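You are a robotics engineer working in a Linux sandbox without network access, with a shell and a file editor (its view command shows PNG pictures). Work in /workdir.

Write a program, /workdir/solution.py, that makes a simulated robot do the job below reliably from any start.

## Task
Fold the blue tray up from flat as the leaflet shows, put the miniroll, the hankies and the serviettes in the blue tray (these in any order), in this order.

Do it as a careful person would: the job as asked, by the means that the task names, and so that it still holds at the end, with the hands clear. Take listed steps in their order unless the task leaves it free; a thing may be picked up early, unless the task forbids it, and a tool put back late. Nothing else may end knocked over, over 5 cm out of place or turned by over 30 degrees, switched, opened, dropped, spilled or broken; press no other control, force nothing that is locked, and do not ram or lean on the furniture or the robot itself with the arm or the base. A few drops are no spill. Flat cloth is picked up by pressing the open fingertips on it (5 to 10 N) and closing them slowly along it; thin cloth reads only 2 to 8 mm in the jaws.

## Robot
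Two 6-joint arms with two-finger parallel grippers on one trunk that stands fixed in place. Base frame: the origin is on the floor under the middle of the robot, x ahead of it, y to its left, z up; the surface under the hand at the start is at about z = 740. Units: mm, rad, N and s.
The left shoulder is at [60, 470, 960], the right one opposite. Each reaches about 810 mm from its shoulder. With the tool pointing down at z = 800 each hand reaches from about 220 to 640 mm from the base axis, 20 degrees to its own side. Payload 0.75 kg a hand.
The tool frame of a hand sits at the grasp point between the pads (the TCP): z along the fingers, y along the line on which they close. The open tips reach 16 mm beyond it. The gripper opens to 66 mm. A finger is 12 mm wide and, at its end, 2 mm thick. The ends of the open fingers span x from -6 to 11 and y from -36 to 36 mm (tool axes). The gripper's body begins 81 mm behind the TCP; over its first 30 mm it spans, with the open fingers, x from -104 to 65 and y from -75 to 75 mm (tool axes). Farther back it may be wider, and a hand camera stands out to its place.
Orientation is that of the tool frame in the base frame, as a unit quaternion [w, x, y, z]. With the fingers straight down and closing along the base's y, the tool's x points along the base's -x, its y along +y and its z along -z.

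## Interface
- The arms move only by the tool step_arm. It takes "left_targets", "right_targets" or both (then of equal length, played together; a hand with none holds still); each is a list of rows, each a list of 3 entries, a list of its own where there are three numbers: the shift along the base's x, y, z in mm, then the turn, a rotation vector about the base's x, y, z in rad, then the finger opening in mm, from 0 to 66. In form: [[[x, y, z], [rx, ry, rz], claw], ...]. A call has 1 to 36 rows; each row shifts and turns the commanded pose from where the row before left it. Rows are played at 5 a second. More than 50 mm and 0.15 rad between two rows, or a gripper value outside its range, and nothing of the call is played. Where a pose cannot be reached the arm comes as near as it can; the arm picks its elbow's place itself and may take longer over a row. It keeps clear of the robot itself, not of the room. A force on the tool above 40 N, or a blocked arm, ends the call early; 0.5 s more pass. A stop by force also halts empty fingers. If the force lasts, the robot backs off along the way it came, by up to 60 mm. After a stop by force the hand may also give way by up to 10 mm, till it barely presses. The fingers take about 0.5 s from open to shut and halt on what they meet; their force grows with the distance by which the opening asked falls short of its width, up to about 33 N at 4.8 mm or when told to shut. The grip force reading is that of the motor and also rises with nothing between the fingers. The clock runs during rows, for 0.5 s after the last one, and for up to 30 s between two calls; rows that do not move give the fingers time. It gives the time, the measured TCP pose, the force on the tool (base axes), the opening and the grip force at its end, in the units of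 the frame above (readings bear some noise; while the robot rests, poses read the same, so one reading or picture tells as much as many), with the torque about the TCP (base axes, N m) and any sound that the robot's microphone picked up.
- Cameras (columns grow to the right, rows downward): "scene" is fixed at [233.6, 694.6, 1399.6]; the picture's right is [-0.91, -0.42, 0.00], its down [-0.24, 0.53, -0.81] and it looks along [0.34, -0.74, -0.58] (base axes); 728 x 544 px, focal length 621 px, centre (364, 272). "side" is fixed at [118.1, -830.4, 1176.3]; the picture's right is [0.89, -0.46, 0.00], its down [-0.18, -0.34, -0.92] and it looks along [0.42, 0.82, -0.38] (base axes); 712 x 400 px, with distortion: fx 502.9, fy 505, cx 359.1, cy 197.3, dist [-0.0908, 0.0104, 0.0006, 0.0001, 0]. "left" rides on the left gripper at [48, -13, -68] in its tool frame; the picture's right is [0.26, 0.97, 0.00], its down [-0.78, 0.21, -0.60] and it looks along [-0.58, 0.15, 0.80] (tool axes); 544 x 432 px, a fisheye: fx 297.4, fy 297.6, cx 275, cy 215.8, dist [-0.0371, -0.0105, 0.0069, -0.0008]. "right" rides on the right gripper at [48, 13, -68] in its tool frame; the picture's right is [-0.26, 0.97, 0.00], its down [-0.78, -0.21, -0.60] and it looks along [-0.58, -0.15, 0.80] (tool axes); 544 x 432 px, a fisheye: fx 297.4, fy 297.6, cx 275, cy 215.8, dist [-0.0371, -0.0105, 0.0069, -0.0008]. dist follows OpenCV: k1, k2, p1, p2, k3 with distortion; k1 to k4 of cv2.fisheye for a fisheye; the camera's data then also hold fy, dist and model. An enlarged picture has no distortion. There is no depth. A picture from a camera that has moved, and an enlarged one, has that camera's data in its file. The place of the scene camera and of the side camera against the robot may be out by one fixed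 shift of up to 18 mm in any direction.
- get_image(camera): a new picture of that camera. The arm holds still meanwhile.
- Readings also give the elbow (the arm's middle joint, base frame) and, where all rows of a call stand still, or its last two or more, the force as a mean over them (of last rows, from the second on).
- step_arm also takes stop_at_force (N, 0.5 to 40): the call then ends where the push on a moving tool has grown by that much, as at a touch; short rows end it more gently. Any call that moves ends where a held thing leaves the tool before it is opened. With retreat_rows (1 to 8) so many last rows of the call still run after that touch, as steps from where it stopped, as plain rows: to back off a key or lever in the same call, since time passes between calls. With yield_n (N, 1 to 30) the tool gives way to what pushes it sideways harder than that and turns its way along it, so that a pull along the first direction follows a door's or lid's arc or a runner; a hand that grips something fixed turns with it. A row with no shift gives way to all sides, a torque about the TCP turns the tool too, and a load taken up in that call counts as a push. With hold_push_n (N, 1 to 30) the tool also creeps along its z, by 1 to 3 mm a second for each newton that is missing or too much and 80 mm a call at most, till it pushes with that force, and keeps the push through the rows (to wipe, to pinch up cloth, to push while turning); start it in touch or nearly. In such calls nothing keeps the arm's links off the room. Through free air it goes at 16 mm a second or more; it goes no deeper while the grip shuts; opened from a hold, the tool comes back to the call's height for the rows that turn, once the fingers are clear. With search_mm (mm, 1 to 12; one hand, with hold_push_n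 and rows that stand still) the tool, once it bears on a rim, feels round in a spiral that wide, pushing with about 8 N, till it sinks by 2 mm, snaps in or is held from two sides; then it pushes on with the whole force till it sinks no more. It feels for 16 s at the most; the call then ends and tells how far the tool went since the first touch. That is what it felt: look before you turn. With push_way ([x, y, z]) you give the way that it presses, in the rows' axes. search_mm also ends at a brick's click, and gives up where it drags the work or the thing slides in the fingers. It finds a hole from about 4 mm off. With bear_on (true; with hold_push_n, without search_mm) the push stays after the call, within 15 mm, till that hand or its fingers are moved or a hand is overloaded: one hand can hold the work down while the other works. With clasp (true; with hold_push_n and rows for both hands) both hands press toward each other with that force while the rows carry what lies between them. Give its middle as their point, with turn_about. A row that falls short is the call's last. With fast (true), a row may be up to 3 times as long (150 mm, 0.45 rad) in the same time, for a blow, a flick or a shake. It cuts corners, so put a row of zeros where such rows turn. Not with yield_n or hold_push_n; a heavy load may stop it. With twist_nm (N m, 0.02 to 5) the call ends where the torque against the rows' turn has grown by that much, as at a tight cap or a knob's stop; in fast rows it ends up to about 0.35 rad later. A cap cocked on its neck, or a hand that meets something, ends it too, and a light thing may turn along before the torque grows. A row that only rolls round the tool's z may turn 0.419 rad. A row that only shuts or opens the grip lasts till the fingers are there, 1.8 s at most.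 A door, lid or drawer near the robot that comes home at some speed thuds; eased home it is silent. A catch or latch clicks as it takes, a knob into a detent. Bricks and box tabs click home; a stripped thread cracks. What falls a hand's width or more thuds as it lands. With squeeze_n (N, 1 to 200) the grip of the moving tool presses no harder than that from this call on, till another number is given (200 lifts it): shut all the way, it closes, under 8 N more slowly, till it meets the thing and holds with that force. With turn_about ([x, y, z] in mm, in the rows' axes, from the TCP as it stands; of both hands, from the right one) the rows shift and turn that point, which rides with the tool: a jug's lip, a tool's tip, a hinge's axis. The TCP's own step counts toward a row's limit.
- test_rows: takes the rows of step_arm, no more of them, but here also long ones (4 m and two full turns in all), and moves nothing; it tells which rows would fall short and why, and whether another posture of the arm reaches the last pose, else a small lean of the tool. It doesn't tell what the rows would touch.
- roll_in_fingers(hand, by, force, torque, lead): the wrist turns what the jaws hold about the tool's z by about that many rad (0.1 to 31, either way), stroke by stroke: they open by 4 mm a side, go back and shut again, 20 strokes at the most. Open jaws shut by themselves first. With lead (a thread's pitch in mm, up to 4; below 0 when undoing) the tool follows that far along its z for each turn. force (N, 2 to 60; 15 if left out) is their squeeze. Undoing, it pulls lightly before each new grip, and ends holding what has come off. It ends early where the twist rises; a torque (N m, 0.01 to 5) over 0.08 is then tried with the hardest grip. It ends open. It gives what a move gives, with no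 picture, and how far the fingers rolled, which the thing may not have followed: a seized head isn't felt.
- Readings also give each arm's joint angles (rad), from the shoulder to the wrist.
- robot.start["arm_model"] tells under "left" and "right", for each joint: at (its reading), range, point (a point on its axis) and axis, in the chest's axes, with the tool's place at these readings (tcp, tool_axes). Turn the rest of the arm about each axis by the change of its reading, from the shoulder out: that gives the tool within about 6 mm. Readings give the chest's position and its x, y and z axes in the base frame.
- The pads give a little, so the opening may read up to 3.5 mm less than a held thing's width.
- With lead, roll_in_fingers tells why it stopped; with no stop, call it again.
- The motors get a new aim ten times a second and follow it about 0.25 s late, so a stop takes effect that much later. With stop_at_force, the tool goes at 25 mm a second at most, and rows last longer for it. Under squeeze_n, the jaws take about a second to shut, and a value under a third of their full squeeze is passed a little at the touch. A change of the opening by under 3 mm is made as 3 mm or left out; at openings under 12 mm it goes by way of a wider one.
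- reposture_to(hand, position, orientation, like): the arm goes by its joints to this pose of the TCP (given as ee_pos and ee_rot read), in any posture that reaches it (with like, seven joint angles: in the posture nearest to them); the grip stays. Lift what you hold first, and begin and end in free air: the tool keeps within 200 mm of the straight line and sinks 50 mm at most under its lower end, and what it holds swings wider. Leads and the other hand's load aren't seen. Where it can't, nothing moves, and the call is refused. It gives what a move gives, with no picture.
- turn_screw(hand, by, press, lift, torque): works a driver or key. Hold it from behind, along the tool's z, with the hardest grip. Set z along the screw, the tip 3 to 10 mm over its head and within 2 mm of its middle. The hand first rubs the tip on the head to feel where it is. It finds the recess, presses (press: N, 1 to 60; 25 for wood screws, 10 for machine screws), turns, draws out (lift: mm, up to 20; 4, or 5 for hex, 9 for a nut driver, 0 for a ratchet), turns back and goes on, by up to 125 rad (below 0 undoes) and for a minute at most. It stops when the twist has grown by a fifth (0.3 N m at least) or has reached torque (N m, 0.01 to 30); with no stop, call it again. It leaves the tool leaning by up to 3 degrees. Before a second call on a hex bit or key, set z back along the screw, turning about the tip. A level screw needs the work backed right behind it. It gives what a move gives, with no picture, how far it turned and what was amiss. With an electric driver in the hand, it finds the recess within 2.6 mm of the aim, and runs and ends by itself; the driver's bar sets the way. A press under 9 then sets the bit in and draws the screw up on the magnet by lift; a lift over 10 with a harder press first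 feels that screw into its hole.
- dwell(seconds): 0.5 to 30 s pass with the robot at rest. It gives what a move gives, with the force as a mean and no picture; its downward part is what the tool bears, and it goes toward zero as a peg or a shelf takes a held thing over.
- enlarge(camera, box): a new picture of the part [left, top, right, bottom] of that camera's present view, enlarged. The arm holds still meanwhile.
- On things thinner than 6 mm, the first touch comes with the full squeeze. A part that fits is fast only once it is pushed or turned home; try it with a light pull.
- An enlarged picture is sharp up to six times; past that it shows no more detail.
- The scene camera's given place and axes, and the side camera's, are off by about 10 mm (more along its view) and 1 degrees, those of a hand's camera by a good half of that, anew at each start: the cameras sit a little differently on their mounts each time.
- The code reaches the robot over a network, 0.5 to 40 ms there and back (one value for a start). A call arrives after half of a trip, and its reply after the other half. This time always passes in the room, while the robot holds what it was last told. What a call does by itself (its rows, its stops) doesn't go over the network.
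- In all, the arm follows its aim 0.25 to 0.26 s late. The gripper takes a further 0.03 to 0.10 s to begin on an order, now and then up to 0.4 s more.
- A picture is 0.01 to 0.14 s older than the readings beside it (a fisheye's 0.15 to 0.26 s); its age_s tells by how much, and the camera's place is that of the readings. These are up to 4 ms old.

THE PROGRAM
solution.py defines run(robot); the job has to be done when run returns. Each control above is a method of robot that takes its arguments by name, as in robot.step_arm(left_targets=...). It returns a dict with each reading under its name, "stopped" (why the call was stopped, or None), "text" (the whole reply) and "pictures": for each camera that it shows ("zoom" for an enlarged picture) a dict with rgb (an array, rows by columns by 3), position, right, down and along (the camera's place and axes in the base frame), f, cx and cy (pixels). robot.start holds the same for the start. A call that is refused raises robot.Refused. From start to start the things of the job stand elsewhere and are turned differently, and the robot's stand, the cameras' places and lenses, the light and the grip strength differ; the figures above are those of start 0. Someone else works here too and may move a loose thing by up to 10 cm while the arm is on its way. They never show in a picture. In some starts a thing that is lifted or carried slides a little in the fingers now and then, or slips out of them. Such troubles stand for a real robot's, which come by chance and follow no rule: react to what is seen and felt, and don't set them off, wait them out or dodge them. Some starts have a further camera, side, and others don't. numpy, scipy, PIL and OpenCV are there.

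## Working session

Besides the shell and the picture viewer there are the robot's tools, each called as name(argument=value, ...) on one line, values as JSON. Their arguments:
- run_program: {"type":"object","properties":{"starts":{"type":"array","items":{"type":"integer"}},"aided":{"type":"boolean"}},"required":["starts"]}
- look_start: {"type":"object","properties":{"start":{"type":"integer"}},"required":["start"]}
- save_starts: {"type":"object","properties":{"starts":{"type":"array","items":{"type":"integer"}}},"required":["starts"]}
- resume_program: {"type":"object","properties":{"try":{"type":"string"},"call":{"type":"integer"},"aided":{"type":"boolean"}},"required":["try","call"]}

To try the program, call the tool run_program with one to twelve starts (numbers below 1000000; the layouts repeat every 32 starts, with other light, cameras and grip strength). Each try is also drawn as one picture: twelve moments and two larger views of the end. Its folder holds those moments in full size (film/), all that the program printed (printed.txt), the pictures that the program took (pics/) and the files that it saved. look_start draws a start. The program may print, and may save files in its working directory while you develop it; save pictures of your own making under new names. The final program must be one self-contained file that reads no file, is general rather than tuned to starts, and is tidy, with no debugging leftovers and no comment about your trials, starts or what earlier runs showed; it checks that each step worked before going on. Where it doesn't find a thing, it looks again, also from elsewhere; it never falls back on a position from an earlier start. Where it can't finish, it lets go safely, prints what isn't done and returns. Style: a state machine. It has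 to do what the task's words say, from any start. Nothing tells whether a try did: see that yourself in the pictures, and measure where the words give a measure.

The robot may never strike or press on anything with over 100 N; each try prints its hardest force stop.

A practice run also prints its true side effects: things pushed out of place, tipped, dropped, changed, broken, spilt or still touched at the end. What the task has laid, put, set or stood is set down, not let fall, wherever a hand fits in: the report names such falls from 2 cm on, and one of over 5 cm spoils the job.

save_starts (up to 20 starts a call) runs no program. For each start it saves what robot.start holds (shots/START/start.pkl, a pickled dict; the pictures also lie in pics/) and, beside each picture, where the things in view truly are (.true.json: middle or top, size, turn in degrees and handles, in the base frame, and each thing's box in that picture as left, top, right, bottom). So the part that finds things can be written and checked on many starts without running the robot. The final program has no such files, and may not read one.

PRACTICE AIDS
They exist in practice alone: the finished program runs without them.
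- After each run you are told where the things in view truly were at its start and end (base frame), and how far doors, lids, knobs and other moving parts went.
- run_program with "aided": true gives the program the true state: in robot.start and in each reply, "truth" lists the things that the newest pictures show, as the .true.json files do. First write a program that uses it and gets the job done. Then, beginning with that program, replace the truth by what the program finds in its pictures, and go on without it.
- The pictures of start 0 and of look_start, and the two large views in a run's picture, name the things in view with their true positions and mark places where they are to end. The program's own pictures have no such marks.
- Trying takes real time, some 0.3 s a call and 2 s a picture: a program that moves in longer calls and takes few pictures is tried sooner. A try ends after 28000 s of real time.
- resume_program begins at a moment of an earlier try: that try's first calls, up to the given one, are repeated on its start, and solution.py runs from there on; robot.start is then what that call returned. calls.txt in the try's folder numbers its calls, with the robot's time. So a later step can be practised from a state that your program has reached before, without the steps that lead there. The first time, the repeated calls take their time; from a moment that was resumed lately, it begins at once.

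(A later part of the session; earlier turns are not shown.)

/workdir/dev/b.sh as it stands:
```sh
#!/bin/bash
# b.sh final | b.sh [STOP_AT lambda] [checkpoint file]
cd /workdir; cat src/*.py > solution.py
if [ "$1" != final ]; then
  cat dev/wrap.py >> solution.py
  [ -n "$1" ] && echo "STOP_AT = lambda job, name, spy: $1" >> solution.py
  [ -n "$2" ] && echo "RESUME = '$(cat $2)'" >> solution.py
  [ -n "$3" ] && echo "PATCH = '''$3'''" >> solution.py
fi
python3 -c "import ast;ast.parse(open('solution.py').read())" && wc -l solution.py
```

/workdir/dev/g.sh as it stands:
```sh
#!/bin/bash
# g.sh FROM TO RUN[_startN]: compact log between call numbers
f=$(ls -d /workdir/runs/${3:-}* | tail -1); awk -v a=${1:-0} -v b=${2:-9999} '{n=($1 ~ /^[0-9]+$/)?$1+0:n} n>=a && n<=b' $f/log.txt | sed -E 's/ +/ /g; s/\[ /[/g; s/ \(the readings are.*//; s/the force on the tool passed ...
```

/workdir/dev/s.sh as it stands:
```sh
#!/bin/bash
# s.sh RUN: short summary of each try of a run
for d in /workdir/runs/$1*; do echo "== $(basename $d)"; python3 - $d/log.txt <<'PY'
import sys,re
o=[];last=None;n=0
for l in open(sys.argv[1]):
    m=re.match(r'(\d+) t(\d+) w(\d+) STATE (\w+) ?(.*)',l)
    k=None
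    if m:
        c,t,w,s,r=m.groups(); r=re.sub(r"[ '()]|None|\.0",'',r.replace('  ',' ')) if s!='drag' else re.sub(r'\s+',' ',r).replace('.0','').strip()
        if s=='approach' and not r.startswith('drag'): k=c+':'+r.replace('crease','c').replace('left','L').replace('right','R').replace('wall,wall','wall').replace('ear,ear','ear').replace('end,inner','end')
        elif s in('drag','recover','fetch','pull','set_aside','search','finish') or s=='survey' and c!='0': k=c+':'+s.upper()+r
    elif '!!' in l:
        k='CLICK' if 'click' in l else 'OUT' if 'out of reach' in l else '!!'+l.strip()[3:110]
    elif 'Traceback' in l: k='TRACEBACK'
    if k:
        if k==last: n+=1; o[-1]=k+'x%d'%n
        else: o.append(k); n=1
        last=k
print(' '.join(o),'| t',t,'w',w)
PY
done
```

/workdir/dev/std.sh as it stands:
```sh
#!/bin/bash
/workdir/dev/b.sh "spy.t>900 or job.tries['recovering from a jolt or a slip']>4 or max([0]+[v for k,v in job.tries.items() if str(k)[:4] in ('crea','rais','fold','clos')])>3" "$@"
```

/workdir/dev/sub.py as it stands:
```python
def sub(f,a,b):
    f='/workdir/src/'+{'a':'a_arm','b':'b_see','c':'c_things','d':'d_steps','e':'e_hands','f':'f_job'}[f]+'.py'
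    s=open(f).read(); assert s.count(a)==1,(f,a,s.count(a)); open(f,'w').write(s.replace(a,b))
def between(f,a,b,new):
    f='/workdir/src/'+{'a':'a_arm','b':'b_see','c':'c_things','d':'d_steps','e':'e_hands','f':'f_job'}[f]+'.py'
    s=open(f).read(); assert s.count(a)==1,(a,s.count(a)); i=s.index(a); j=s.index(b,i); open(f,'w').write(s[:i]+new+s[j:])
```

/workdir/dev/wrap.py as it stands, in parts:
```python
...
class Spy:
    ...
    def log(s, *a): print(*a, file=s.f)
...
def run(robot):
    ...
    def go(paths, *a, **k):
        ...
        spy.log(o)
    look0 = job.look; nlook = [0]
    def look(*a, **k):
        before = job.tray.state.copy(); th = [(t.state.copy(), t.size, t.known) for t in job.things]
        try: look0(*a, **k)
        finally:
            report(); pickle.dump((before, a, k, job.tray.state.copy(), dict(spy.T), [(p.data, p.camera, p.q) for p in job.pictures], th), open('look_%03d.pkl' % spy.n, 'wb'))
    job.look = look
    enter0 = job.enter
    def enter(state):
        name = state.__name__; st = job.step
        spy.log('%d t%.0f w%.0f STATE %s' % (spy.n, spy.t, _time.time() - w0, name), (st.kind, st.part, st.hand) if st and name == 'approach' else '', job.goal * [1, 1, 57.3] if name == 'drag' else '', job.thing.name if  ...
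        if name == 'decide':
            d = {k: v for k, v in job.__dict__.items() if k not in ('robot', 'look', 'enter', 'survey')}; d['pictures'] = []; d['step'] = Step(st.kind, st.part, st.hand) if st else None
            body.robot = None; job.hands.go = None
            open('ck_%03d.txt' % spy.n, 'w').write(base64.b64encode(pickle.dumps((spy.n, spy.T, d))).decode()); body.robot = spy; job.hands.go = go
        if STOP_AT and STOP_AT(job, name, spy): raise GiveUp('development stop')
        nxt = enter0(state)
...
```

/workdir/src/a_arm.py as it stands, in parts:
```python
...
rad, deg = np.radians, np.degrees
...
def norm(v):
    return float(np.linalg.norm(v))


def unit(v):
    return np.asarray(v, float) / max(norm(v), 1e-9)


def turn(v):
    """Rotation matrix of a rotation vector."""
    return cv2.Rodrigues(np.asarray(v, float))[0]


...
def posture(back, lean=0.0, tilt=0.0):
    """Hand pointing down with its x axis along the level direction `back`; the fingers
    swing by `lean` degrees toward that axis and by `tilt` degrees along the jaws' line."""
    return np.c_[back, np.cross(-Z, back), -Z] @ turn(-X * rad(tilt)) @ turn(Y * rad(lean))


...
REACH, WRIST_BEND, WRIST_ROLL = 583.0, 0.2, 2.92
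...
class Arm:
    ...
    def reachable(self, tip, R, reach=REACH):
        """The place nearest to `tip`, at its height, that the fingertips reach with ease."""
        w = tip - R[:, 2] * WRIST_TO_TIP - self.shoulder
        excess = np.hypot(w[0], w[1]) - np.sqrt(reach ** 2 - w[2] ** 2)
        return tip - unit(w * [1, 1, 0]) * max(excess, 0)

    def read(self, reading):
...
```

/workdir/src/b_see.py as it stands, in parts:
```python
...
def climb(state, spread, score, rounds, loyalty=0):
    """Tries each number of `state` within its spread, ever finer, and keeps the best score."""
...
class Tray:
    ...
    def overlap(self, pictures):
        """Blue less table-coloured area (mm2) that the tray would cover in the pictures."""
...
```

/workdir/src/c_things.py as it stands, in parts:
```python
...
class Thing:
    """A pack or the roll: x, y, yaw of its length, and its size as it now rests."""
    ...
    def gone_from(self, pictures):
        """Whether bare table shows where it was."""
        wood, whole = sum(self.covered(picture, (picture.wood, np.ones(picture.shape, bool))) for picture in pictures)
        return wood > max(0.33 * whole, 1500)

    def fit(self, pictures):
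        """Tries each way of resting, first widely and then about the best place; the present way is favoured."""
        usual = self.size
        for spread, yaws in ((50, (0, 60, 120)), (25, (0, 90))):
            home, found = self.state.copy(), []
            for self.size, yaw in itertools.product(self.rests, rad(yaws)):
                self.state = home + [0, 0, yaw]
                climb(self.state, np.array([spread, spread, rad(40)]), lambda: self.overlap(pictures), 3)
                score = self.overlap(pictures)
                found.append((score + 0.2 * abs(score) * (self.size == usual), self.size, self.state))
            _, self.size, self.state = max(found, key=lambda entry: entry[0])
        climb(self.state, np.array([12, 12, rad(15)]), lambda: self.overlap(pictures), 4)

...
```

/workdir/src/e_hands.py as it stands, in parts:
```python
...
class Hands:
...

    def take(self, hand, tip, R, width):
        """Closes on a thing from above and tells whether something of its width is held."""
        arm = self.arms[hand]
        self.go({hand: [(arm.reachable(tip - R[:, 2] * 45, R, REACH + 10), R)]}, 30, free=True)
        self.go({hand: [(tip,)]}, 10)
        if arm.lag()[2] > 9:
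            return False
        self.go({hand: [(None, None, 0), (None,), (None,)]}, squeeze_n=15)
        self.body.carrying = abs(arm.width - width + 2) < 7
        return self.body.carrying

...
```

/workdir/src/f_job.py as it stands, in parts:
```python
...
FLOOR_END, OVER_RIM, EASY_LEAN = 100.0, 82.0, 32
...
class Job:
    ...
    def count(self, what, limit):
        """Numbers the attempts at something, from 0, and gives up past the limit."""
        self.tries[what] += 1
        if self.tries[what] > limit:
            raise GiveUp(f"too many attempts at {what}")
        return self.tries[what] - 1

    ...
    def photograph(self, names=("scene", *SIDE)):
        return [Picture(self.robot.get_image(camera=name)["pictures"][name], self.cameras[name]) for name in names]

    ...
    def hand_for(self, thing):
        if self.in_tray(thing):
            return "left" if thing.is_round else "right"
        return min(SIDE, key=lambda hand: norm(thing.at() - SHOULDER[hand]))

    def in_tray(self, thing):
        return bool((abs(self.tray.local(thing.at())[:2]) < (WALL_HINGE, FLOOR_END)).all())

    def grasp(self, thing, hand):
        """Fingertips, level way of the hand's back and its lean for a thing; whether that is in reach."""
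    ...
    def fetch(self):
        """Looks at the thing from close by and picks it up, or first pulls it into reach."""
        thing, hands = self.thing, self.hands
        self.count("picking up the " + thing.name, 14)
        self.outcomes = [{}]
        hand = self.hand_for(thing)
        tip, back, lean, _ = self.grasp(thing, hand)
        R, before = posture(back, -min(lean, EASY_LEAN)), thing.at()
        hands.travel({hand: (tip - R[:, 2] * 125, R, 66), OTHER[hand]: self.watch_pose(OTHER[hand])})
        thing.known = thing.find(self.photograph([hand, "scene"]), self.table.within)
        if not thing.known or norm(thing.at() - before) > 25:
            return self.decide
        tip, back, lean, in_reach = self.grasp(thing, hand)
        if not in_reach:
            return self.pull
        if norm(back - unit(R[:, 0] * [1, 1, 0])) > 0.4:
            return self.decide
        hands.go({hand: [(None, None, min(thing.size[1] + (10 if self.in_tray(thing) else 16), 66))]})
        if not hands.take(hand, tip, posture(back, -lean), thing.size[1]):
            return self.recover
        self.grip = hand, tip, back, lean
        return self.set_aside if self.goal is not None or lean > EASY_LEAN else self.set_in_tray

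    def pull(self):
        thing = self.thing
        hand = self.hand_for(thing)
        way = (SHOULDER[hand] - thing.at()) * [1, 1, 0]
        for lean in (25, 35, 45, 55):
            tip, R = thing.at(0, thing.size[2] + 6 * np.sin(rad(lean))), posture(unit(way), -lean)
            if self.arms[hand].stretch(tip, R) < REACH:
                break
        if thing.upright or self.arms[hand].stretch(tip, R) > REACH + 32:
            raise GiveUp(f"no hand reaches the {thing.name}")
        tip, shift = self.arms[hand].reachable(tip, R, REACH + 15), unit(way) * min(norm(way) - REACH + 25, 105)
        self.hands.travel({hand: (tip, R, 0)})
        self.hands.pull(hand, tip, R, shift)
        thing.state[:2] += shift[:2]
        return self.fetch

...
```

```bash
cd /workdir && dev/g.sh 33 39 070_start40; dev/g.sh 130 136 070_start40; dev/g.sh 86 135 070_start36 | grep -v STATE;  dev/g.sh 86 118 070_start37 | grep -v STATE
```

```text
 33 t41 descend l[-134.6 87.2 5.6] lag[-0.1 2.2 -2.4] r0.8 F[-2 2 3] q0.2 w66.0
33 t41 w74 STATE crease 
 34 t41 crease l[-133.9 85.2 5.3] lag[0.6 0.2 0.3] r0.1 F[-2 2 3] q0.1 w66.0
 35 t43 crease l[-100.7 85.2 2.7] lag[1.0 0.2 2.2] r0.2 F[0 5 34] q1.1 w65.8 p12
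 36 t44 crease l[-100.6 85.1 2.1] lag[1.0 0.1 1.6] r0.4 F[-3 10 30] q0.9 w66.0 p12
 37 t45 crease l[-100.6 85.1 1.9] lag[1.0 0.1 1.3] r0.2 F[-4 11 29] q0.5 w66.0 p12
 38 t45 crease l[-100.6 85.1 1.7] lag[1.0 0.1 1.2] r0.4 F[-5 14 30] q-0.7 w66.0 p12
 !! stopped in row 3 (left hand):  40 N
 39 t47 crease l[-98.7 84.5 2.2] lag[0.0 0.0 0.0] r0.0 F[-1 1 3] q-0.3 w57.1
39 t47 w84 STATE recover 
 130 t169 descend r[134.3 -86.9 6.7] lag[-0.2 -1.9 -1.3] r0.4 F[-2 -2 4] q0.2 w66.0
130 t169 w271 STATE crease 
 131 t169 crease r[133.3 -87.4 1.8] lag[-1.2 -2.4 -3.2] r0.5 F[-4 -5 1] q-0.1 w66.0 bw=15 liw=15 riw=15
 132 t171 crease r[102.7 -85.6 2.4] lag[1.1 -0.6 1.8] r0.9 F[0 1 30] q0.8 w64.8 p12 bw=15 liw=15 riw=15
 133 t172 crease r[102.2 -85.6 1.4] lag[0.6 -0.6 0.8] r0.8 F[5 6 14] q0.4 w65.5 p12 bw=15 liw=15 riw=15
 134 t173 crease r[102.3 -85.7 1.0] lag[0.6 -0.7 0.4] r0.6 F[5 5 15] q0.3 w65.5 p12 bw=15 liw=15 riw=15
 135 t174 crease r[102.2 -85.5 0.9] lag[0.6 -0.5 0.3] r0.3 F[8 7 15] q-0.4 w65.5 p12 bw=15 liw=15 riw=15
 !! stopped in row 2 (right hand):  40 N
 136 t174 crease r[100.8 -85.1 2.9] lag[0.0 0.0 0.0] r0.0 F[-8 -9 1] q0.1 w60.5 bw=15 liw=15 riw=15
136 t174 w286 STATE recover 
 86 t106 descend l[130.8 87.9 3.5] lag[-3.7 2.9 -4.5] r1.1 F[-9 9 2] q0.2 w66.1
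 87 t106 crease l[133.5 84.8 3.4] lag[-1.0 -0.2 -1.6] r0.2 F[-9 11 2] q0.1 w66.1 fw=15 riw=15
 88 t108 crease l[103.5 83.6 0.4] lag[1.9 -1.4 -0.2] r0.8 F[-6 7 23] q0.8 w65.5 p12 fw=15 riw=15
 89 t109 crease l[103.3 84.1 -0.1] lag[1.7 -0.9 -0.7] r0.9 F[8 -11 10] q0.3 w66.1 p12 fw=15 riw=15
 90 t110 crease l[103.2 84.2 -0.1] lag[1.6 -0.8 -0.6] r0.6 F[6 -8 9] q-0.0 w66.1 p12 fw=15 riw=15
 91 t111 crease l[103.1 84.6 0.0] lag[1.5 -0.4 -0.5] r0.6 F[9 -12 11] q-0.5 w65.8 p12 fw=15 riw=15
 92 t116 crease l[99.1 84.6 0.1] lag[-2.5 -0.4 -0.5] r0.5 F[5 -7 18] q-0.8 w57.7 p16 fw=15 riw=15
 93 t118 crease l[70.2 84.0 1.6] lag[1.5 -1.0 -0.4] r0.5 F[8 -6 16] q-0.3 w57.4 p16 fw=15 riw=15
 94 t119 crease l[67.1 84.1 3.6] lag[-1.5 -0.9 1.6] r2.6 F[13 -11 19] q-0.6 w57.0 p16 fw=15 bw=20 riw=15
 95 t121 crease l[62.0 83.6 -0.8] lag[-6.7 -1.4 -2.8] r2.4 F[2 -2 20] q-0.2 w42.0 p10 fw=15 bw=4 riw=15
 96 t122 crease l[71.6 83.9 7.8] lag[2.9 -1.1 5.8] r0.9 F[0 0 2] q-0.1 w65.8 fw=15 bw=4 riw=15
 97 t124 crease l[73.2 85.6 63.8] lag[4.6 0.6 1.8] r1.0 F[-9 11 0] q0.1 w66.1 fw=15 bw=5 riw=15
 98 t126 rise l[102.0 88.4 139.9] lag[4.5 -0.6 4.9] r0.9 F[0 0 -5] q0.2 w66.1
 SEE tray [394.9 -14.6 12.4] err [-6.1 2.4 0.4] fw=15/15 bw=5/1 riw=15/14 agree [(65, 0), (49, 0), (0, 0)] | h[-3 3] | s[-4 3] | m[-6 6]
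 102 t127 travel l[103.8 89.9 138.5] lag[3.1 -0.3 3.5] r0.7 F[-9 13 -1] q0.1 w66.1
 103 t128 descend l[134.2 84.1 26.6] lag[-0.3 -0.9 1.6] r0.6 F[1 -1 2] q0.2 w66.1
 104 t130 descend l[131.6 87.2 3.6] lag[-2.9 2.2 -4.4] r0.8 F[-7 11 2] q0.2 w66.1
 105 t130 crease l[138.6 80.8 7.6] lag[2.6 -4.2 2.6] r0.7 F[-7 9 2] q0.1 w66.1 fw=15 bw=5 riw=15
 106 t132 crease l[105.8 82.3 0.2] lag[2.7 -2.7 -0.4] r1.0 F[5 -8 24] q0.7 w65.1 p12 fw=15 bw=5 riw=15
 107 t133 crease l[105.0 83.1 0.5] lag[1.9 -1.9 -0.1] r0.9 F[11 -14 9] q-0.1 w65.5 p12 fw=15 bw=5 riw=15
 108 t134 crease l[104.4 83.8 0.4] lag[1.3 -1.2 -0.2] r0.8 F[10 -16 10] q-0.4 w65.1 p12 fw=15 bw=4 riw=15
 109 t140 crease l[100.3 84.1 -0.1] lag[-2.8 -0.9 -0.7] r0.4 F[5 -9 20] q-0.8 w54.6 p16 fw=15 riw=15
 110 t141 crease l[72.0 83.8 1.7] lag[1.9 -1.2 -0.5] r0.6 F[13 -13 16] q-0.3 w54.2 p16 fw=15 riw=15
 111 t142 crease l[68.7 84.6 4.8] lag[-1.5 -0.4 2.6] r2.7 F[14 -12 21] q-0.7 w53.5 p16 fw=15 bw=21 riw=15
 112 t144 crease l[67.6 83.5 7.4] lag[-2.6 -1.5 5.2] r2.4 F[2 1 30] q-0.8 w53.5 p10 fw=15 bw=41 riw=15
 113 t145 crease l[70.8 84.0 8.1] lag[0.6 -1.0 5.9] r0.8 F[-2 2 10] q-0.4 w65.1 fw=15 bw=10 riw=15
 114 t147 crease l[73.5 86.5 62.8] lag[3.3 1.5 0.6] r0.6 F[-7 11 0] q0.1 w65.8 fw=15 bw=12 riw=15
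 115 t149 rise l[100.0 91.1 138.0] lag[2.5 2.1 3.0] r0.2 F[1 0 -4] q0.2 w65.8
 SEE tray [392.8 -14.3 13.5] err [-7.2 2.7 0.5] fw=15/15 bw=12/5 riw=15/14 agree [(64, 0), (52, 0), (0, 0)] | h[-3 3] | s[-4 3] | m[-6 6]
 119 t150 travel l[104.1 91.6 136.2] lag[2.5 2.6 1.2] r0.3 F[-9 13 -2] q0.2 w65.8
 120 t151 descend l[136.0 84.7 24.6] lag[1.5 -0.3 -0.4] r0.5 F[1 -2 3] q0.2 w65.8
 121 t152 descend l[135.7 85.3 9.2] lag[1.2 0.3 1.2] r0.4 F[2 -1 2] q0.2 w65.8
 122 t153 crease l[130.5 86.5 1.1] lag[-2.5 1.5 -3.9] r0.8 F[-7 9 2] q0.1 w65.8 fw=15 bw=12 riw=15
 123 t155 crease l[100.5 83.6 -0.1] lag[0.4 -1.4 -0.7] r0.8 F[5 -7 28] q0.8 w64.8 p12 fw=15 bw=12 riw=15
 124 t156 crease l[100.0 83.7 0.3] lag[-0.1 -1.3 -0.3] r0.9 F[6 -10 12] q0.2 w65.5 p12 fw=15 bw=12 riw=15
 125 t157 crease l[100.0 83.8 0.3] lag[-0.1 -1.2 -0.2] r0.5 F[8 -11 12] q-0.2 w65.5 p12 fw=15 bw=12 riw=15
 126 t163 crease l[96.4 84.2 0.1] lag[-3.7 -0.8 -0.5] r0.4 F[4 -8 18] q-0.6 w57.7 p15 fw=15 bw=11 riw=15
 127 t164 crease l[66.6 84.2 2.0] lag[-0.5 -0.8 -0.2] r0.5 F[13 -11 16] q-0.3 w57.7 p16 fw=15 bw=12 riw=15
 128 t166 crease l[63.6 84.6 3.5] lag[-3.5 -0.4 1.3] r2.7 F[12 -10 20] q-0.5 w56.0 p16 fw=15 bw=32 riw=15
 129 t167 crease l[63.1 83.6 4.6] lag[-4.0 -1.4 2.4] r2.6 F[1 3 28] q-0.6 w56.0 p10 fw=15 bw=52 riw=15
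 130 t169 crease l[65.0 83.3 7.0] lag[-2.1 -1.7 4.8] r1.0 F[-4 5 8] q-0.2 w65.5 fw=15 bw=22 riw=15
 131 t170 crease l[69.2 85.9 63.2] lag[2.0 0.9 1.0] r0.5 F[-7 12 0] q0.1 w66.1 fw=15 bw=22 riw=15
 132 t172 rise l[98.0 87.1 138.3] lag[2.0 -1.9 3.3] r0.1 F[-1 1 -4] q0.2 w66.1
 SEE tray [390.4 -14.0 15.0] err [-6.6 3.0 0.0] fw=15/15 bw=22/16 riw=15/14 agree [(67, 0), (52, 0), (1, 0)] | h[-3 3] | s[-4 3] | m[-6 6]
 86 t110 descend l[132.5 87.4 3.7] lag[-2.0 2.4 -4.3] r0.7 F[-8 7 2] q0.2 w65.8
 87 t111 crease l[134.3 85.7 2.9] lag[-0.2 0.7 -2.1] r0.2 F[-2 2 2] q-0.1 w65.8 bw=16 riw=14
 88 t113 crease l[102.1 85.7 1.0] lag[0.5 0.7 0.4] r0.9 F[-13 14 28] q0.9 w64.4 p12 bw=16 riw=14
 89 t114 crease l[101.8 85.7 1.0] lag[0.2 0.7 0.4] r0.9 F[5 -5 15] q0.3 w65.0 p12 bw=16 riw=14
 90 t114 crease l[101.6 85.8 0.6] lag[0.0 0.8 -0.0] r0.6 F[6 -7 12] q0.3 w65.2 p12 bw=16 riw=14
 91 t115 crease l[101.4 86.0 0.4] lag[-0.2 1.0 -0.2] r0.6 F[0 0 13] q0.2 w65.2 p12 bw=16 riw=14
 92 t116 crease l[101.7 85.9 0.3] lag[0.1 0.9 -0.3] r0.7 F[8 -7 14] q-0.7 w66.0 p12 bw=16 riw=14
 93 t122 crease l[100.0 85.9 0.8] lag[-1.6 0.9 0.2] r0.7 F[0 2 18] q-0.5 w59.8 p14 bw=16 riw=14
 94 t123 crease l[70.0 85.9 2.0] lag[1.3 0.9 0.4] r0.3 F[11 -6 14] q-0.4 w59.8 p15 bw=16 riw=14
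 95 t125 crease l[62.2 86.8 0.4] lag[-6.4 1.8 -1.2] r3.1 F[10 -6 18] q-0.4 w45.6 p15 bw=16 riw=14
 96 t126 crease l[69.8 85.6 4.3] lag[1.1 0.6 2.7] r0.1 F[0 1 -4] q-0.1 w66.0 bw=16 riw=14
 97 t128 crease l[71.8 83.6 63.5] lag[3.2 -1.4 1.9] r0.4 F[-9 10 1] q0.1 w66.0 bw=16 riw=14
 98 t129 rise l[102.6 85.8 141.4] lag[4.1 -3.2 6.4] r0.5 F[0 0 -5] q0.2 w66.0
 SEE tray [394.3 -0.9 7.8] err [0.3 1.1 -0.2] fw=0/14 bw=16/1 liw=0/11 riw=14/0 agree [(63, 0), (45, 0), (1, 0)] | h[2 -1] | s[0 0] | m[1 3]
 102 t131 travel l[101.7 89.2 138.5] lag[2.9 -2.8 3.5] r0.4 F[-11 11 -2] q0.3 w66.0
 103 t132 descend l[134.9 83.8 27.1] lag[0.4 -1.2 2.1] r0.3 F[2 -2 4] q0.2 w66.0
 104 t133 descend l[134.2 84.5 9.4] lag[-0.3 -0.5 1.4] r0.4 F[2 -2 2] q0.2 w66.0
 105 t134 crease l[135.9 82.8 4.3] lag[-0.1 -2.2 -0.7] r0.3 F[-11 11 2] q0.1 w66.0 bw=16 riw=14
 106 t136 crease l[104.9 83.1 0.8] lag[1.8 -1.9 0.2] r0.8 F[-5 4 25] q0.7 w65.6 p12 bw=16 riw=14
 107 t137 crease l[104.6 83.9 0.7] lag[1.5 -1.1 0.1] r1.3 F[10 -12 10] q0.3 w66.0 p12 bw=16 riw=14
 108 t137 crease l[104.2 84.7 0.2] lag[1.1 -0.3 -0.4] r0.6 F[12 -14 10] q-0.3 w65.2 p12 bw=16 riw=14
 109 t143 crease l[101.1 85.0 0.5] lag[-2.0 -0.0 -0.1] r0.5 F[7 -9 20] q-0.7 w57.2 p16 bw=16 riw=14
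 110 t144 crease l[71.7 85.6 1.9] lag[1.6 0.6 -0.2] r0.4 F[17 -12 18] q-0.4 w57.0 p16 bw=16 riw=14
 111 t146 crease l[68.4 86.5 4.0] lag[-1.7 1.5 1.9] r2.3 F[15 -11 22] q-0.7 w56.6 p16 fw=20 bw=16 riw=14
 112 t147 crease l[68.0 85.6 5.8] lag[-2.2 0.6 3.6] r2.1 F[4 0 23] q-0.7 w56.6 p10 fw=40 bw=16 riw=14
 113 t149 crease l[68.8 84.9 6.6] lag[-1.3 -0.1 4.4] r0.4 F[-2 1 3] q-0.2 w65.6 fw=13 bw=16 riw=14
 114 t150 crease l[72.1 89.2 61.4] lag[1.9 4.2 -0.8] r0.5 F[-7 9 1] q0.1 w65.6 fw=13 bw=16 riw=14
 115 t152 rise l[99.5 92.4 137.6] lag[0.8 3.4 2.6] r0.4 F[1 1 -5] q0.2 w65.6
 SEE tray [394.1 0.2 9.2] err [2.1 1.2 0.2] fw=13/14 bw=16/10 low=0/2 liw=-0/11 riw=14/-0 agree [(60, 0), (47, 0), (1, 0)] | h[2 -1] | s[0 0] | m[1 3]
```

```bash
cd /workdir && cat dev/sub.py && python3 - <<'E'
exec(open('dev/sub.py').read())
between('f','''        if norm(back - unit(R[:, 0] * [1, 1, 0])) > 0.4:''','''    def pull(self):''','''        return self.pick if norm(back - unit(R[:, 0] * [1, 1, 0])) < 0.4 else self.decide

    def pick(self):
        """Lowers the open hand, sees whether the thing still lies as it did, and takes it."""
        thing, hands = self.thing, self.hands
        hand = self.hand_for(thing)
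        tip, back, lean, _ = self.grasp(thing, hand)
        R = posture(back, -lean)
        hands.hover(hand, tip, R, min(thing.size[1] + (10 if self.in_tray(thing) else 16), 66))
        if thing.shifted_in(self.photograph([hand])) and self.count("seeing the " + thing.name, 14) < 3:
            return self.fetch
        if not hands.take(hand, tip, thing.size[1]):
            return self.recover
        self.grip = hand, tip, back, lean
        return self.set_aside if self.goal is not None or lean > EASY_LEAN else self.set_in_tray

''')
between('e','''    def take(self, hand, tip, R, width):''','''        self.go({hand: [(tip,)]}, 10)''','''    def hover(self, hand, tip, R, jaws):
        """Brings the open fingers to just short of a thing."""
        near = self.arms[hand].reachable(tip - R[:, 2] * 45, R, REACH + 10)
        self.go({hand: [(None, None, jaws), (near, R)]}, 30, free=True)

    def take(self, hand, tip, width):
        """Closes on a thing from above and tells whether something of its width is held."""
        arm = self.arms[hand]
''')
sub('c','''    def fit(self, pictures):''','''    def shifted_in(self, pictures):
        """Whether it shows off its known place by more than the open jaws allow for."""
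        known = self.state
        self.state = known.copy()
        climb(self.state, np.array([40, 40, rad(25)]), lambda: self.overlap(pictures), 5, loyalty=400)
        along, across, _ = (self.state - known) @ turn(Z * known[2])
        self.state = known
        return self.gone_from(pictures) or abs(across) > 8 or abs(along) > (8 if self.upright else 22)

    def fit(self, pictures):''')
E
python3 - <<'E'
p='/workdir/dev/wrap.py'; s=open(p).read()
s=s.replace("    enter0 = job.enter\n","""    enter0 = job.enter; sh0 = Thing.shifted_in
    def shifted(self, pictures):
        r = sh0(self, pictures); known = self.state; self.state = known.copy(); climb(self.state, np.array([40, 40, rad(25)]), lambda: self.overlap(pictures), 5, loyalty=400)
        spy.log('  SHIFT', self.name, r, (self.state - known) @ turn(Z * known[2]) * [1, 1, 57.3], 'gone', self.gone_from(pictures)); self.state = known
        pickle.dump((self, dict(spy.T), [(p.data, p.camera, p.q) for p in pictures]), open('close_%03d.pkl' % spy.n, 'wb')); return r
    Thing.shifted_in = shifted
""")
open(p,'w').write(s)
E
grep -n "def pick" -B22 -A16 src/f_job.py; dev/std.sh
```

```text
def sub(f,a,b):
    f='/workdir/src/'+{'a':'a_arm','b':'b_see','c':'c_things','d':'d_steps','e':'e_hands','f':'f_job'}[f]+'.py'
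    s=open(f).read(); assert s.count(a)==1,(f,a,s.count(a)); open(f,'w').write(s.replace(a,b))
def between(f,a,b,new):
    f='/workdir/src/'+{'a':'a_arm','b':'b_see','c':'c_things','d':'d_steps','e':'e_hands','f':'f_job'}[f]+'.py'
    s=open(f).read(); assert s.count(a)==1,(a,s.count(a)); i=s.index(a); j=s.index(b,i); open(f,'w').write(s[:i]+new+s[j:])
359-            excess = self.arms[hand].stretch(tip, posture(back, -lean)) - REACH
360-            if excess < 0:
361-                break
362-        return tip, back, lean, excess < (18 if free_to_turn else 0)
363-
364-    def fetch(self):
365-        """Looks at the thing from close by and picks it up, or first pulls it into reach."""
366-        thing, hands = self.thing, self.hands
367-        self.count("picking up the " + thing.name, 14)
368-        self.outcomes = [{}]
369-        hand = self.hand_for(thing)
370-        tip, back, lean, _ = self.grasp(thing, hand)
371-        R, before = posture(back, -min(lean, EASY_LEAN)), thing.at()
372-        hands.travel({hand: (tip - R[:, 2] * 125, R, 66), OTHER[hand]: self.watch_pose(OTHER[hand])})
373-        thing.known = thing.find(self.photograph([hand, "scene"]), self.table.within)
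374-        if not thing.known or norm(thing.at() - before) > 25:
375-            return self.decide
376-        tip, back, lean, in_reach = self.grasp(thing, hand)
377-        if not in_reach:
378-            return self.pull
379-        return self.pick if norm(back - unit(R[:, 0] * [1, 1, 0])) < 0.4 else self.decide
380-
381:    def pick(self):
382-        """Lowers the open hand, sees whether the thing still lies as it did, and takes it."""
383-        thing, hands = self.thing, self.hands
384-        hand = self.hand_for(thing)
385-        tip, back, lean, _ = self.grasp(thing, hand)
386-        R = posture(back, -lean)
387-        hands.hover(hand, tip, R, min(thing.size[1] + (10 if self.in_tray(thing) else 16), 66))
388-        if thing.shifted_in(self.photograph([hand])) and self.count("seeing the " + thing.name, 14) < 3:
389-            return self.fetch
390-        if not hands.take(hand, tip, thing.size[1]):
391-            return self.recover
392-        self.grip = hand, tip, back, lean
393-        return self.set_aside if self.goal is not None or lean > EASY_LEAN else self.set_in_tray
394-
395-    def pull(self):
396-        thing = self.thing
397-        hand = self.hand_for(thing)
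1953 solution.py
```

run_program(starts=[44,46,47,48], aided=true)

```text
start 44: the program ran to its end; ended at 665 s after 446 calls; force stops 3, the hardest at 55 N; side effects: none; picture: runs/071_start44/film.png
truly, at the start (base frame, mm): blue tray middle [429.0, 18.0, 741.0], turned -103.0 degrees; miniroll middle [640.0, 366.0, 789.0], turned -26.0 degrees; blue tray inside top [433.0, 17.0, 743.0], turned -103.0 degrees; hankies middle [512.0, -301.0, 753.0], turned -166.0 degrees; serviettes middle [410.0, -350.0, 758.0], turned -86.0 degrees; blue tray right front ear middle [305.0, -93.0, 741.0], turned to 0.0 degrees (shut 90.0, open 0.0); blue tray right inner wall middle [383.0, -186.0, 741.0], turned to 0.0 degrees (shut 90.0, open 0.0); blue tray right wall top middle [391.0, -153.0, 741.0], turned to 0.0 degrees (shut 90.0, open 0.0); blue tray right outer wall middle [398.0, -119.0, 741.0], turned to 0.0 degrees (shut 90.0, open 0.0); blue tray left front ear middle [364.0, 170.0, 741.0], turned to 0.0 degrees (shut 90.0, open 0.0); blue tray front wall middle [333.0, 39.0, 741.0], turned to 0.0 degrees (shut 90.0, open 0.0); blue tray right back ear middle [494.0, -135.0, 741.0], turned to 0.0 degrees (shut 90.0, open 0.0); blue tray left outer wall middle [460.0, 154.0, 741.0], turned to 0.0 degrees (shut 90.0, open 0.0); blue tray left wall top middle [468.0, 188.0, 741.0], turned to 0.0 degrees (shut 90.0, open 0.0); blue tray left inner wall middle [475.0, 222.0, 741.0], turned to 0.0 degrees (shut 90.0, open 0.0); blue tray back wall middle [525.0, -4.0, 741.0], turned to 0.0 degrees (shut 90.0, open 0.0)
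truly, at the end (base frame, mm): blue tray middle [381.0, -34.0, 741.0], turned -92.0 degrees; miniroll middle [385.0, 28.0, 792.0], turned -68.0 degrees; blue tray inside top [385.0, -34.0, 743.0], turned -92.0 degrees; hankies middle [384.0, -31.0, 756.0], turned 179.0 degrees; serviettes middle [381.0, -103.0, 761.0], turned -177.0 degrees; blue tray left wall top middle [384.0, 71.0, 805.0], turned to 84.2 degrees (shut 90.0, open 0.0); blue tray right wall top middle [378.0, -139.0, 805.0], turned to 77.3 degrees (shut 90.0, open 0.0); blue tray left front ear middle [346.0, 72.0, 773.0], turned to 89.6 degrees (shut 90.0, open 0.0); blue tray right front ear middle [340.0, -138.0, 773.0], turned to 89.6 degrees (shut 90.0, open 0.0); blue tray left outer wall middle [384.0, 74.0, 773.0], turned to 89.6 degrees (shut 90.0, open 0.0); blue tray right outer wall middle [378.0, -143.0, 773.0], turned to 89.7 degrees (shut 90.0, open 0.0); blue tray left inner wall middle [384.0, 67.0, 774.0], turned to 95.1 degrees (shut 90.0, open 0.0); blue tray right inner wall middle [378.0, -135.0, 775.0], turned to 101.9 degrees (shut 90.0, open 0.0); blue tray left back ear middle [422.0, 70.0, 773.0], turned to 89.6 degrees (shut 90.0, open 0.0); blue tray right back ear middle [416.0, -140.0, 773.0], turned to 89.6 degrees (shut 90.0, open 0.0); blue tray front wall middle [313.0, -32.0, 773.0], turned to 87.6 degrees (shut 90.0, open 0.0)
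truly, parts that move: blue tray right front ear turns from 90 (shut) to 0 (open) degrees: 0 at the start, -33.6 to 158 on the way, 89.6 at the end; blue tray right inner wall turns from 90 (shut) to 0 (open) degrees: 0 at the start, 0 to 110.7 on the way, 101.9 at the end; blue tray right wall top turns from 90 (shut) to 0 (open) degrees: 0 at the start, -0.6 to 98.2 on the way, 77.3 at the end; blue tray right outer wall turns from 90 (shut) to 0 (open) degrees: 0 at the start, -0.1 to 90.5 on the way, 89.7 at the end; blue tray left front ear turns from 90 (shut) to 0 (open) degrees: 0 at the start, -33.6 to 152.8 on the way, 89.6 at the end; blue tray front wall turns from 90 (shut) to 0 (open) degrees: 0 at the start, 0 to 148.3 on the way, 87.6 at the end; blue tray right back ear turns from 90 (shut) to 0 (open) degrees: 0 at the start, -22.4 to 158.5 on the way, 89.6 at the end; blue tray left outer wall turns from 90 (shut) to 0 (open) degrees: 0 at the start, -0.2 to 90.6 on the way, 89.6 at the end
The tray is folded; the miniroll, the hankies and the serviettes are in it.
t 664.8 calls 446 pics 149 {'sliding the tray': 2, "creasing ('wall', 1)": 2, 'closing end -1': 3, 'recovering from a jolt or a slip': 4, 'picking up the serviettes': 3}

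start 46: the program ran to its end; ended at 567 s after 384 calls; force stops 0; side effects: none; picture: runs/071_start46/film.png
truly, at the start (base frame, mm): blue tray middle [345.0, -43.0, 741.0], turned -106.0 degrees; miniroll middle [329.0, 354.0, 789.0], turned 152.0 degrees; blue tray inside top [348.0, -44.0, 743.0], turned -106.0 degrees; hankies middle [695.0, -294.0, 753.0], turned 165.0 degrees; serviettes middle [448.0, -366.0, 758.0], turned 3.0 degrees; blue tray left front ear middle [288.0, 113.0, 741.0], turned to 0.0 degrees (shut 90.0, open 0.0); blue tray left outer wall middle [382.0, 92.0, 741.0], turned to 0.0 degrees (shut 90.0, open 0.0); blue tray left wall top middle [392.0, 125.0, 741.0], turned to 0.0 degrees (shut 90.0, open 0.0); blue tray left inner wall middle [401.0, 158.0, 741.0], turned to 0.0 degrees (shut 90.0, open 0.0); blue tray right back ear middle [401.0, -199.0, 741.0], turned to 0.0 degrees (shut 90.0, open 0.0); blue tray front wall middle [250.0, -17.0, 741.0], turned to 0.0 degrees (shut 90.0, open 0.0); blue tray left back ear middle [474.0, 61.0, 741.0], turned to 0.0 degrees (shut 90.0, open 0.0); blue tray right inner wall middle [288.0, -244.0, 741.0], turned to 0.0 degrees (shut 90.0, open 0.0); blue tray right wall top middle [297.0, -211.0, 741.0], turned to 0.0 degrees (shut 90.0, open 0.0); blue tray right outer wall middle [307.0, -178.0, 741.0], turned to 0.0 degrees (shut 90.0, open 0.0); blue tray back wall middle [439.0, -69.0, 741.0], turned to 0.0 degrees (shut 90.0, open 0.0)
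truly, at the end (base frame, mm): blue tray middle [403.0, -20.0, 741.0], turned -92.0 degrees; miniroll middle [409.0, 38.0, 792.0], turned 125.0 degrees; blue tray inside top [407.0, -21.0, 743.0], turned -92.0 degrees; hankies middle [411.0, -19.0, 756.0], turned 178.0 degrees; serviettes middle [401.0, -89.0, 761.0], turned 4.0 degrees; blue tray left wall top middle [407.0, 85.0, 805.0], turned to 81.3 degrees (shut 90.0, open 0.0); blue tray right wall top middle [399.0, -126.0, 805.0], turned to 82.2 degrees (shut 90.0, open 0.0); blue tray left front ear middle [370.0, 86.0, 772.0], turned to 89.6 degrees (shut 90.0, open 0.0); blue tray left outer wall middle [407.0, 88.0, 773.0], turned to 89.6 degrees (shut 90.0, open 0.0); blue tray right outer wall middle [399.0, -129.0, 773.0], turned to 89.6 degrees (shut 90.0, open 0.0); blue tray left inner wall middle [407.0, 81.0, 774.0], turned to 98.0 degrees (shut 90.0, open 0.0); blue tray right inner wall middle [400.0, -122.0, 774.0], turned to 97.1 degrees (shut 90.0, open 0.0); blue tray left back ear middle [444.0, 83.0, 772.0], turned to 89.6 degrees (shut 90.0, open 0.0); blue tray right back ear middle [436.0, -127.0, 772.0], turned to 89.6 degrees (shut 90.0, open 0.0); blue tray front wall middle [336.0, -18.0, 773.0], turned to 89.3 degrees (shut 90.0, open 0.0); blue tray back wall middle [470.0, -23.0, 773.0], turned to 89.3 degrees (shut 90.0, open 0.0)
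truly, parts that move: blue tray left front ear turns from 90 (shut) to 0 (open) degrees: 0 at the start, -28.5 to 154.7 on the way, 89.6 at the end; blue tray left outer wall turns from 90 (shut) to 0 (open) degrees: 0 at the start, -0.2 to 90.5 on the way, 89.6 at the end; blue tray left wall top turns from 90 (shut) to 0 (open) degrees: 0 at the start, -0.2 to 98.4 on the way, 81.3 at the end; blue tray left inner wall turns from 90 (shut) to 0 (open) degrees: 0 at the start, 0 to 110.9 on the way, 98 at the end; blue tray right back ear turns from 90 (shut) to 0 (open) degrees: 0 at the start, -19.6 to 157.8 on the way, 89.6 at the end; blue tray front wall turns from 90 (shut) to 0 (open) degrees: 0 at the start, 0 to 147.2 on the way, 89.3 at the end; blue tray left back ear turns from 90 (shut) to 0 (open) degrees: 0 at the start, -19.6 to 159 on the way, 89.6 at the end; blue tray right inner wall turns from 90 (shut) to 0 (open) degrees: 0 at the start, -0.3 to 110.6 on the way, 97.1 at the end
The tray is folded; the miniroll, the hankies and the serviettes are in it.
t 566.5 calls 384 pics 124 {'sliding the tray': 2, 'picking up the hankies': 2}

start 47: the program ran to its end; ended at 632 s after 431 calls; force stops 1, the hardest at 40 N; side effects: none; picture: runs/071_start47/film.png
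truly, at the start (base frame, mm): blue tray middle [452.0, -58.0, 741.0], turned -56.0 degrees; miniroll middle [604.0, 281.0, 789.0], turned 153.0 degrees; blue tray inside top [455.0, -56.0, 743.0], turned -56.0 degrees; hankies middle [424.0, -514.0, 753.0], turned -14.0 degrees; serviettes middle [447.0, -325.0, 758.0], turned -106.0 degrees; blue tray right front ear middle [447.0, -224.0, 741.0], turned to 0.0 degrees (shut 90.0, open 0.0); blue tray right inner wall middle [568.0, -231.0, 741.0], turned to 0.0 degrees (shut 90.0, open 0.0); blue tray right wall top middle [549.0, -203.0, 741.0], turned to 0.0 degrees (shut 90.0, open 0.0); blue tray right outer wall middle [530.0, -174.0, 741.0], turned to 0.0 degrees (shut 90.0, open 0.0); blue tray left inner wall middle [335.0, 116.0, 741.0], turned to 0.0 degrees (shut 90.0, open 0.0); blue tray left wall top middle [354.0, 87.0, 741.0], turned to 0.0 degrees (shut 90.0, open 0.0); blue tray left front ear middle [296.0, 0.0, 741.0], turned to 0.0 degrees (shut 90.0, open 0.0); blue tray left outer wall middle [373.0, 58.0, 741.0], turned to 0.0 degrees (shut 90.0, open 0.0); blue tray front wall middle [370.0, -113.0, 741.0], turned to 0.0 degrees (shut 90.0, open 0.0); blue tray left back ear middle [457.0, 108.0, 741.0], turned to 0.0 degrees (shut 90.0, open 0.0); blue tray right back ear middle [607.0, -116.0, 741.0], turned to 0.0 degrees (shut 90.0, open 0.0)
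truly, at the end (base frame, mm): blue tray middle [381.0, -26.0, 741.0], turned -90.0 degrees; miniroll middle [604.0, 281.0, 789.0], turned 153.0 degrees; blue tray inside top [385.0, -26.0, 743.0], turned -90.0 degrees; hankies middle [381.0, -84.0, 756.0], turned 1.0 degrees; serviettes middle [379.0, -22.0, 761.0], turned -179.0 degrees; blue tray front wall middle [314.0, -26.0, 773.0], turned to 89.3 degrees (shut 90.0, open 0.0); blue tray left wall top middle [381.0, 79.0, 805.0], turned to 84.2 degrees (shut 90.0, open 0.0); blue tray right wall top middle [380.0, -132.0, 805.0], turned to 83.0 degrees (shut 90.0, open 0.0); blue tray back wall middle [448.0, -27.0, 773.0], turned to 89.3 degrees (shut 90.0, open 0.0); blue tray left inner wall middle [381.0, 75.0, 774.0], turned to 95.1 degrees (shut 90.0, open 0.0); blue tray left front ear middle [344.0, 79.0, 772.0], turned to 89.6 degrees (shut 90.0, open 0.0); blue tray left outer wall middle [381.0, 82.0, 773.0], turned to 89.6 degrees (shut 90.0, open 0.0); blue tray right inner wall middle [380.0, -128.0, 774.0], turned to 96.3 degrees (shut 90.0, open 0.0); blue tray right front ear middle [343.0, -131.0, 772.0], turned to 89.6 degrees (shut 90.0, open 0.0); blue tray right outer wall middle [380.0, -135.0, 773.0], turned to 89.6 degrees (shut 90.0, open 0.0); blue tray left back ear middle [418.0, 79.0, 772.0], turned to 89.6 degrees (shut 90.0, open 0.0)
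truly, parts that move: blue tray right front ear turns from 90 (shut) to 0 (open) degrees: 0 at the start, -31.8 to 156.1 on the way, 89.6 at the end; blue tray right inner wall turns from 90 (shut) to 0 (open) degrees: 0 at the start, 0 to 110.9 on the way, 96.3 at the end; blue tray right wall top turns from 90 (shut) to 0 (open) degrees: 0 at the start, -0.3 to 98.1 on the way, 83 at the end; blue tray right outer wall turns from 90 (shut) to 0 (open) degrees: 0 at the start, -0.2 to 90.5 on the way, 89.6 at the end; blue tray left inner wall turns from 90 (shut) to 0 (open) degrees: 0 at the start, 0 to 109.7 on the way, 95.1 at the end; blue tray left wall top turns from 90 (shut) to 0 (open) degrees: 0 at the start, -0.6 to 99.6 on the way, 84.2 at the end; blue tray left front ear turns from 90 (shut) to 0 (open) degrees: 0 at the start, -31.8 to 156.3 on the way, 89.6 at the end; blue tray left outer wall turns from 90 (shut) to 0 (open) degrees: 0 at the start, -0.1 to 90.4 on the way, 89.6 at the end
Stopped: too many attempts at picking up the serviettes. Not done: packing the serviettes, packing the miniroll.
t 632.2 calls 431 pics 160 {'sliding the tray': 2, 'closing end -1': 2, 'picking up the serviettes': 15, 'finding the serviettes': 7}

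start 48: the program ran to its end; ended at 590 s after 396 calls; force stops 1, the hardest at 40 N; side effects: none; picture: runs/071_start48/film.png
truly, at the start (base frame, mm): blue tray middle [438.0, -18.0, 741.0], turned -68.0 degrees; miniroll middle [563.0, 285.0, 789.0], turned 163.0 degrees; blue tray inside top [442.0, -17.0, 743.0], turned -68.0 degrees; hankies middle [614.0, -427.0, 753.0], turned -148.0 degrees; serviettes middle [413.0, -302.0, 758.0], turned 163.0 degrees; blue tray right front ear middle [399.0, -179.0, 741.0], turned to 0.0 degrees (shut 90.0, open 0.0); blue tray right wall top middle [503.0, -180.0, 741.0], turned to 0.0 degrees (shut 90.0, open 0.0); blue tray right outer wall middle [490.0, -148.0, 741.0], turned to 0.0 degrees (shut 90.0, open 0.0); blue tray right inner wall middle [516.0, -212.0, 741.0], turned to 0.0 degrees (shut 90.0, open 0.0); blue tray front wall middle [347.0, -55.0, 741.0], turned to 0.0 degrees (shut 90.0, open 0.0); blue tray left front ear middle [298.0, 71.0, 741.0], turned to 0.0 degrees (shut 90.0, open 0.0); blue tray right back ear middle [578.0, -107.0, 741.0], turned to 0.0 degrees (shut 90.0, open 0.0); blue tray left outer wall middle [386.0, 112.0, 741.0], turned to 0.0 degrees (shut 90.0, open 0.0); blue tray left wall top middle [373.0, 144.0, 741.0], turned to 0.0 degrees (shut 90.0, open 0.0); blue tray left inner wall middle [360.0, 176.0, 741.0], turned to 0.0 degrees (shut 90.0, open 0.0); blue tray back wall middle [529.0, 18.0, 741.0], turned to 0.0 degrees (shut 90.0, open 0.0)
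truly, at the end (base frame, mm): blue tray middle [396.0, -1.0, 741.0], turned -73.0 degrees; miniroll middle [375.0, 60.0, 792.0], turned 131.0 degrees; blue tray inside top [400.0, 0.0, 743.0], turned -73.0 degrees; hankies middle [394.0, 5.0, 756.0], turned -162.0 degrees; serviettes middle [413.0, -64.0, 761.0], turned -157.0 degrees; blue tray right wall top middle [427.0, -101.0, 805.0], turned to 84.3 degrees (shut 90.0, open 0.0); blue tray left wall top middle [364.0, 99.0, 805.0], turned to 84.9 degrees (shut 90.0, open 0.0); blue tray right front ear middle [392.0, -112.0, 772.0], turned to 89.6 degrees (shut 90.0, open 0.0); blue tray left front ear middle [329.0, 88.0, 772.0], turned to 89.6 degrees (shut 90.0, open 0.0); blue tray right outer wall middle [428.0, -105.0, 773.0], turned to 89.6 degrees (shut 90.0, open 0.0); blue tray left outer wall middle [363.0, 103.0, 773.0], turned to 89.6 degrees (shut 90.0, open 0.0); blue tray right inner wall middle [426.0, -98.0, 774.0], turned to 95.0 degrees (shut 90.0, open 0.0); blue tray left inner wall middle [366.0, 96.0, 774.0], turned to 94.4 degrees (shut 90.0, open 0.0); blue tray right back ear middle [463.0, -90.0, 772.0], turned to 89.6 degrees (shut 90.0, open 0.0); blue tray left back ear middle [400.0, 110.0, 772.0], turned to 89.6 degrees (shut 90.0, open 0.0); blue tray front wall middle [332.0, -21.0, 773.0], turned to 89.4 degrees (shut 90.0, open 0.0)
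truly, parts that move: blue tray right front ear turns from 90 (shut) to 0 (open) degrees: 0 at the start, -32.6 to 153.7 on the way, 89.6 at the end; blue tray right wall top turns from 90 (shut) to 0 (open) degrees: 0 at the start, -0.6 to 99.5 on the way, 84.3 at the end; blue tray right outer wall turns from 90 (shut) to 0 (open) degrees: 0 at the start, -0.1 to 90.5 on the way, 89.6 at the end; blue tray right inner wall turns from 90 (shut) to 0 (open) degrees: 0 at the start, 0 to 109.9 on the way, 95 at the end; blue tray front wall turns from 90 (shut) to 0 (open) degrees: 0 at the start, 0 to 148.1 on the way, 89.4 at the end; blue tray left front ear turns from 90 (shut) to 0 (open) degrees: 0 at the start, -32.6 to 154.5 on the way, 89.6 at the end; blue tray right back ear turns from 90 (shut) to 0 (open) degrees: 0 at the start, -31.1 to 157.5 on the way, 89.6 at the end; blue tray left outer wall turns from 90 (shut) to 0 (open) degrees: 0 at the start, -0.1 to 90.4 on the way, 89.6 at the end
The tray is folded; the miniroll, the hankies and the serviettes are in it.
t 590.4 calls 396 pics 131 {'sliding the tray': 3, 'closing end 1': 2}
```

```bash
cd /workdir; dev/s.sh 071 | sed -E 's/: the force on the tool passed its limit at 40 N \(the readings are from after t?//g'; grep -h SHIFT runs/071*/log.txt
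```

```text
== 071_start44
25:c,wall,-1,R 48:c,inner,-1,R 66:c,inner,1,L 97:DRAG[390 -10 10] 102:c,wall,1,L 124:c,wall,1,L 141:wall,1,L 160:wall,-1,R 179:ear,-1,-1,R 197:ear,1,-1,R 209:ear,1,1,L 234:DRAG[370 -10 -5] 239:ear,-1,1,L 256:end,1,L CLICK 287:end,-1,R !!stopped in row 4 (left hand) 309:RECOVER 315:end,-1,R !!stopped in row 6 (right hand): the force on the tool passed its limit at 55 N (the readings are from after  325:RECOVER 331:end,-1,R !!stopped in row 2 (left hand) 343:RECOVER 349:FETCHserviettes 356:RECOVER 362:FETCHserviettes !!stopped in row 12 (right hand): the held thing left the tool; the commanded pose is now the measured one 371:RECOVER 379:FETCHserviettes 400:FETCHhankies 421:FETCHminiroll 442:FINISH | t 658 w 1351
== 071_start46
25:c,wall,1,R 49:c,inner,-1,R 66:c,inner,1,L 97:DRAG[390 -20 10] 102:c,wall,-1,R 125:wall,-1,R 144:wall,1,L 163:ear,1,1,L 181:ear,-1,-1,R 199:ear,1,-1,R 218:DRAG[390 -20 -5] 223:ear,-1,1,L 240:end,1,L CLICK 271:end,-1,R CLICK 308:FETCHserviettes 330:FETCHhankies 333:PULL 338:FETCHhankies 359:FETCHminiroll 380:FINISH | t 560 w 1200
== 071_start47
31:DRAG[ 400 40 5] 36:c,wall,-1,L 59:c,wall,1,L 77:c,inner,1,L 95:c,inner,-1,R 119:wall,-1,R 138:wall,1,L 157:ear,-1,1,L 175:ear,1,1,L 187:ear,-1,-1,R 212:DRAG[ 370 0 0] 217:ear,1,-1,R 234:end,-1,R !!stopped in row 2 (left hand) 250:RECOVER 256:end,-1,R CLICK 283:end,1,L CLICK 320:FETCHhankies 342:FETCHserviettes 363:SEARCH 367:FETCHserviettes 370:FETCHserviettes 373:SEARCH 377:FETCHserviettes 380:FETCHserviettes 383:FETCHserviettes 386:SEARCH 390:FETCHserviettes 393:FETCHserviettes 396:SEARCH 400:FETCHserviettes 403:SEARCH 407:FETCHserviettes 410:FETCHserviettes 413:SEARCH 417:FETCHserviettes 420:FETCHserviettes 423:SEARCH 427:FETCHserviettes 430:FETCHserviettes | t 630 w 1327
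== 071_start48
31:DRAG[390 30 -20] 36:c,wall,-1,L 59:c,inner,1,L 77:c,wall,1,R 101:c,inner,-1,R 119:wall,1,R 138:wall,-1,L 157:ear,-1,1,L 175:ear,1,1,L 187:ear,1,-1,R 212:DRAG[ 400 10 20] 217:ear,-1,-1,R 234:end,-1,R CLICK 265:end,1,L !!stopped in row 3 (right hand) 287:RECOVER 293:end,1,L CLICK 324:DRAG[ 400 0 20] 329:FETCHserviettes 350:FETCHhankies 371:FETCHminiroll 392:FINISH | t 584 w 1243
  SHIFT serviettes False [ 0.0  0.0  0.8] gone False
  SHIFT serviettes False [ 2.0 -0.1  0.3] gone False
  SHIFT serviettes False [ 0.0  1.3 -0.4] gone False
  SHIFT hankies False [ 0.3  1.4  0.0] gone False
  SHIFT miniroll False [-0.6 -0.9  0.0] gone False
  SHIFT serviettes False [ 0.0  1.2  0.0] gone False
  SHIFT hankies False [ 0.6  1.7  0.0] gone False
  SHIFT miniroll False [-0.1 -1.1  0.1] gone False
  SHIFT hankies False [-0.5  2.3  0.0] gone False
  SHIFT serviettes False [ 0.9  0.2  1.1] gone False
  SHIFT serviettes False [ 0.9  0.3  0.0] gone False
  SHIFT hankies False [ 3.7  0.1  0.9] gone False
  SHIFT miniroll False [ 0.3 -2.7  0.4] gone False
```

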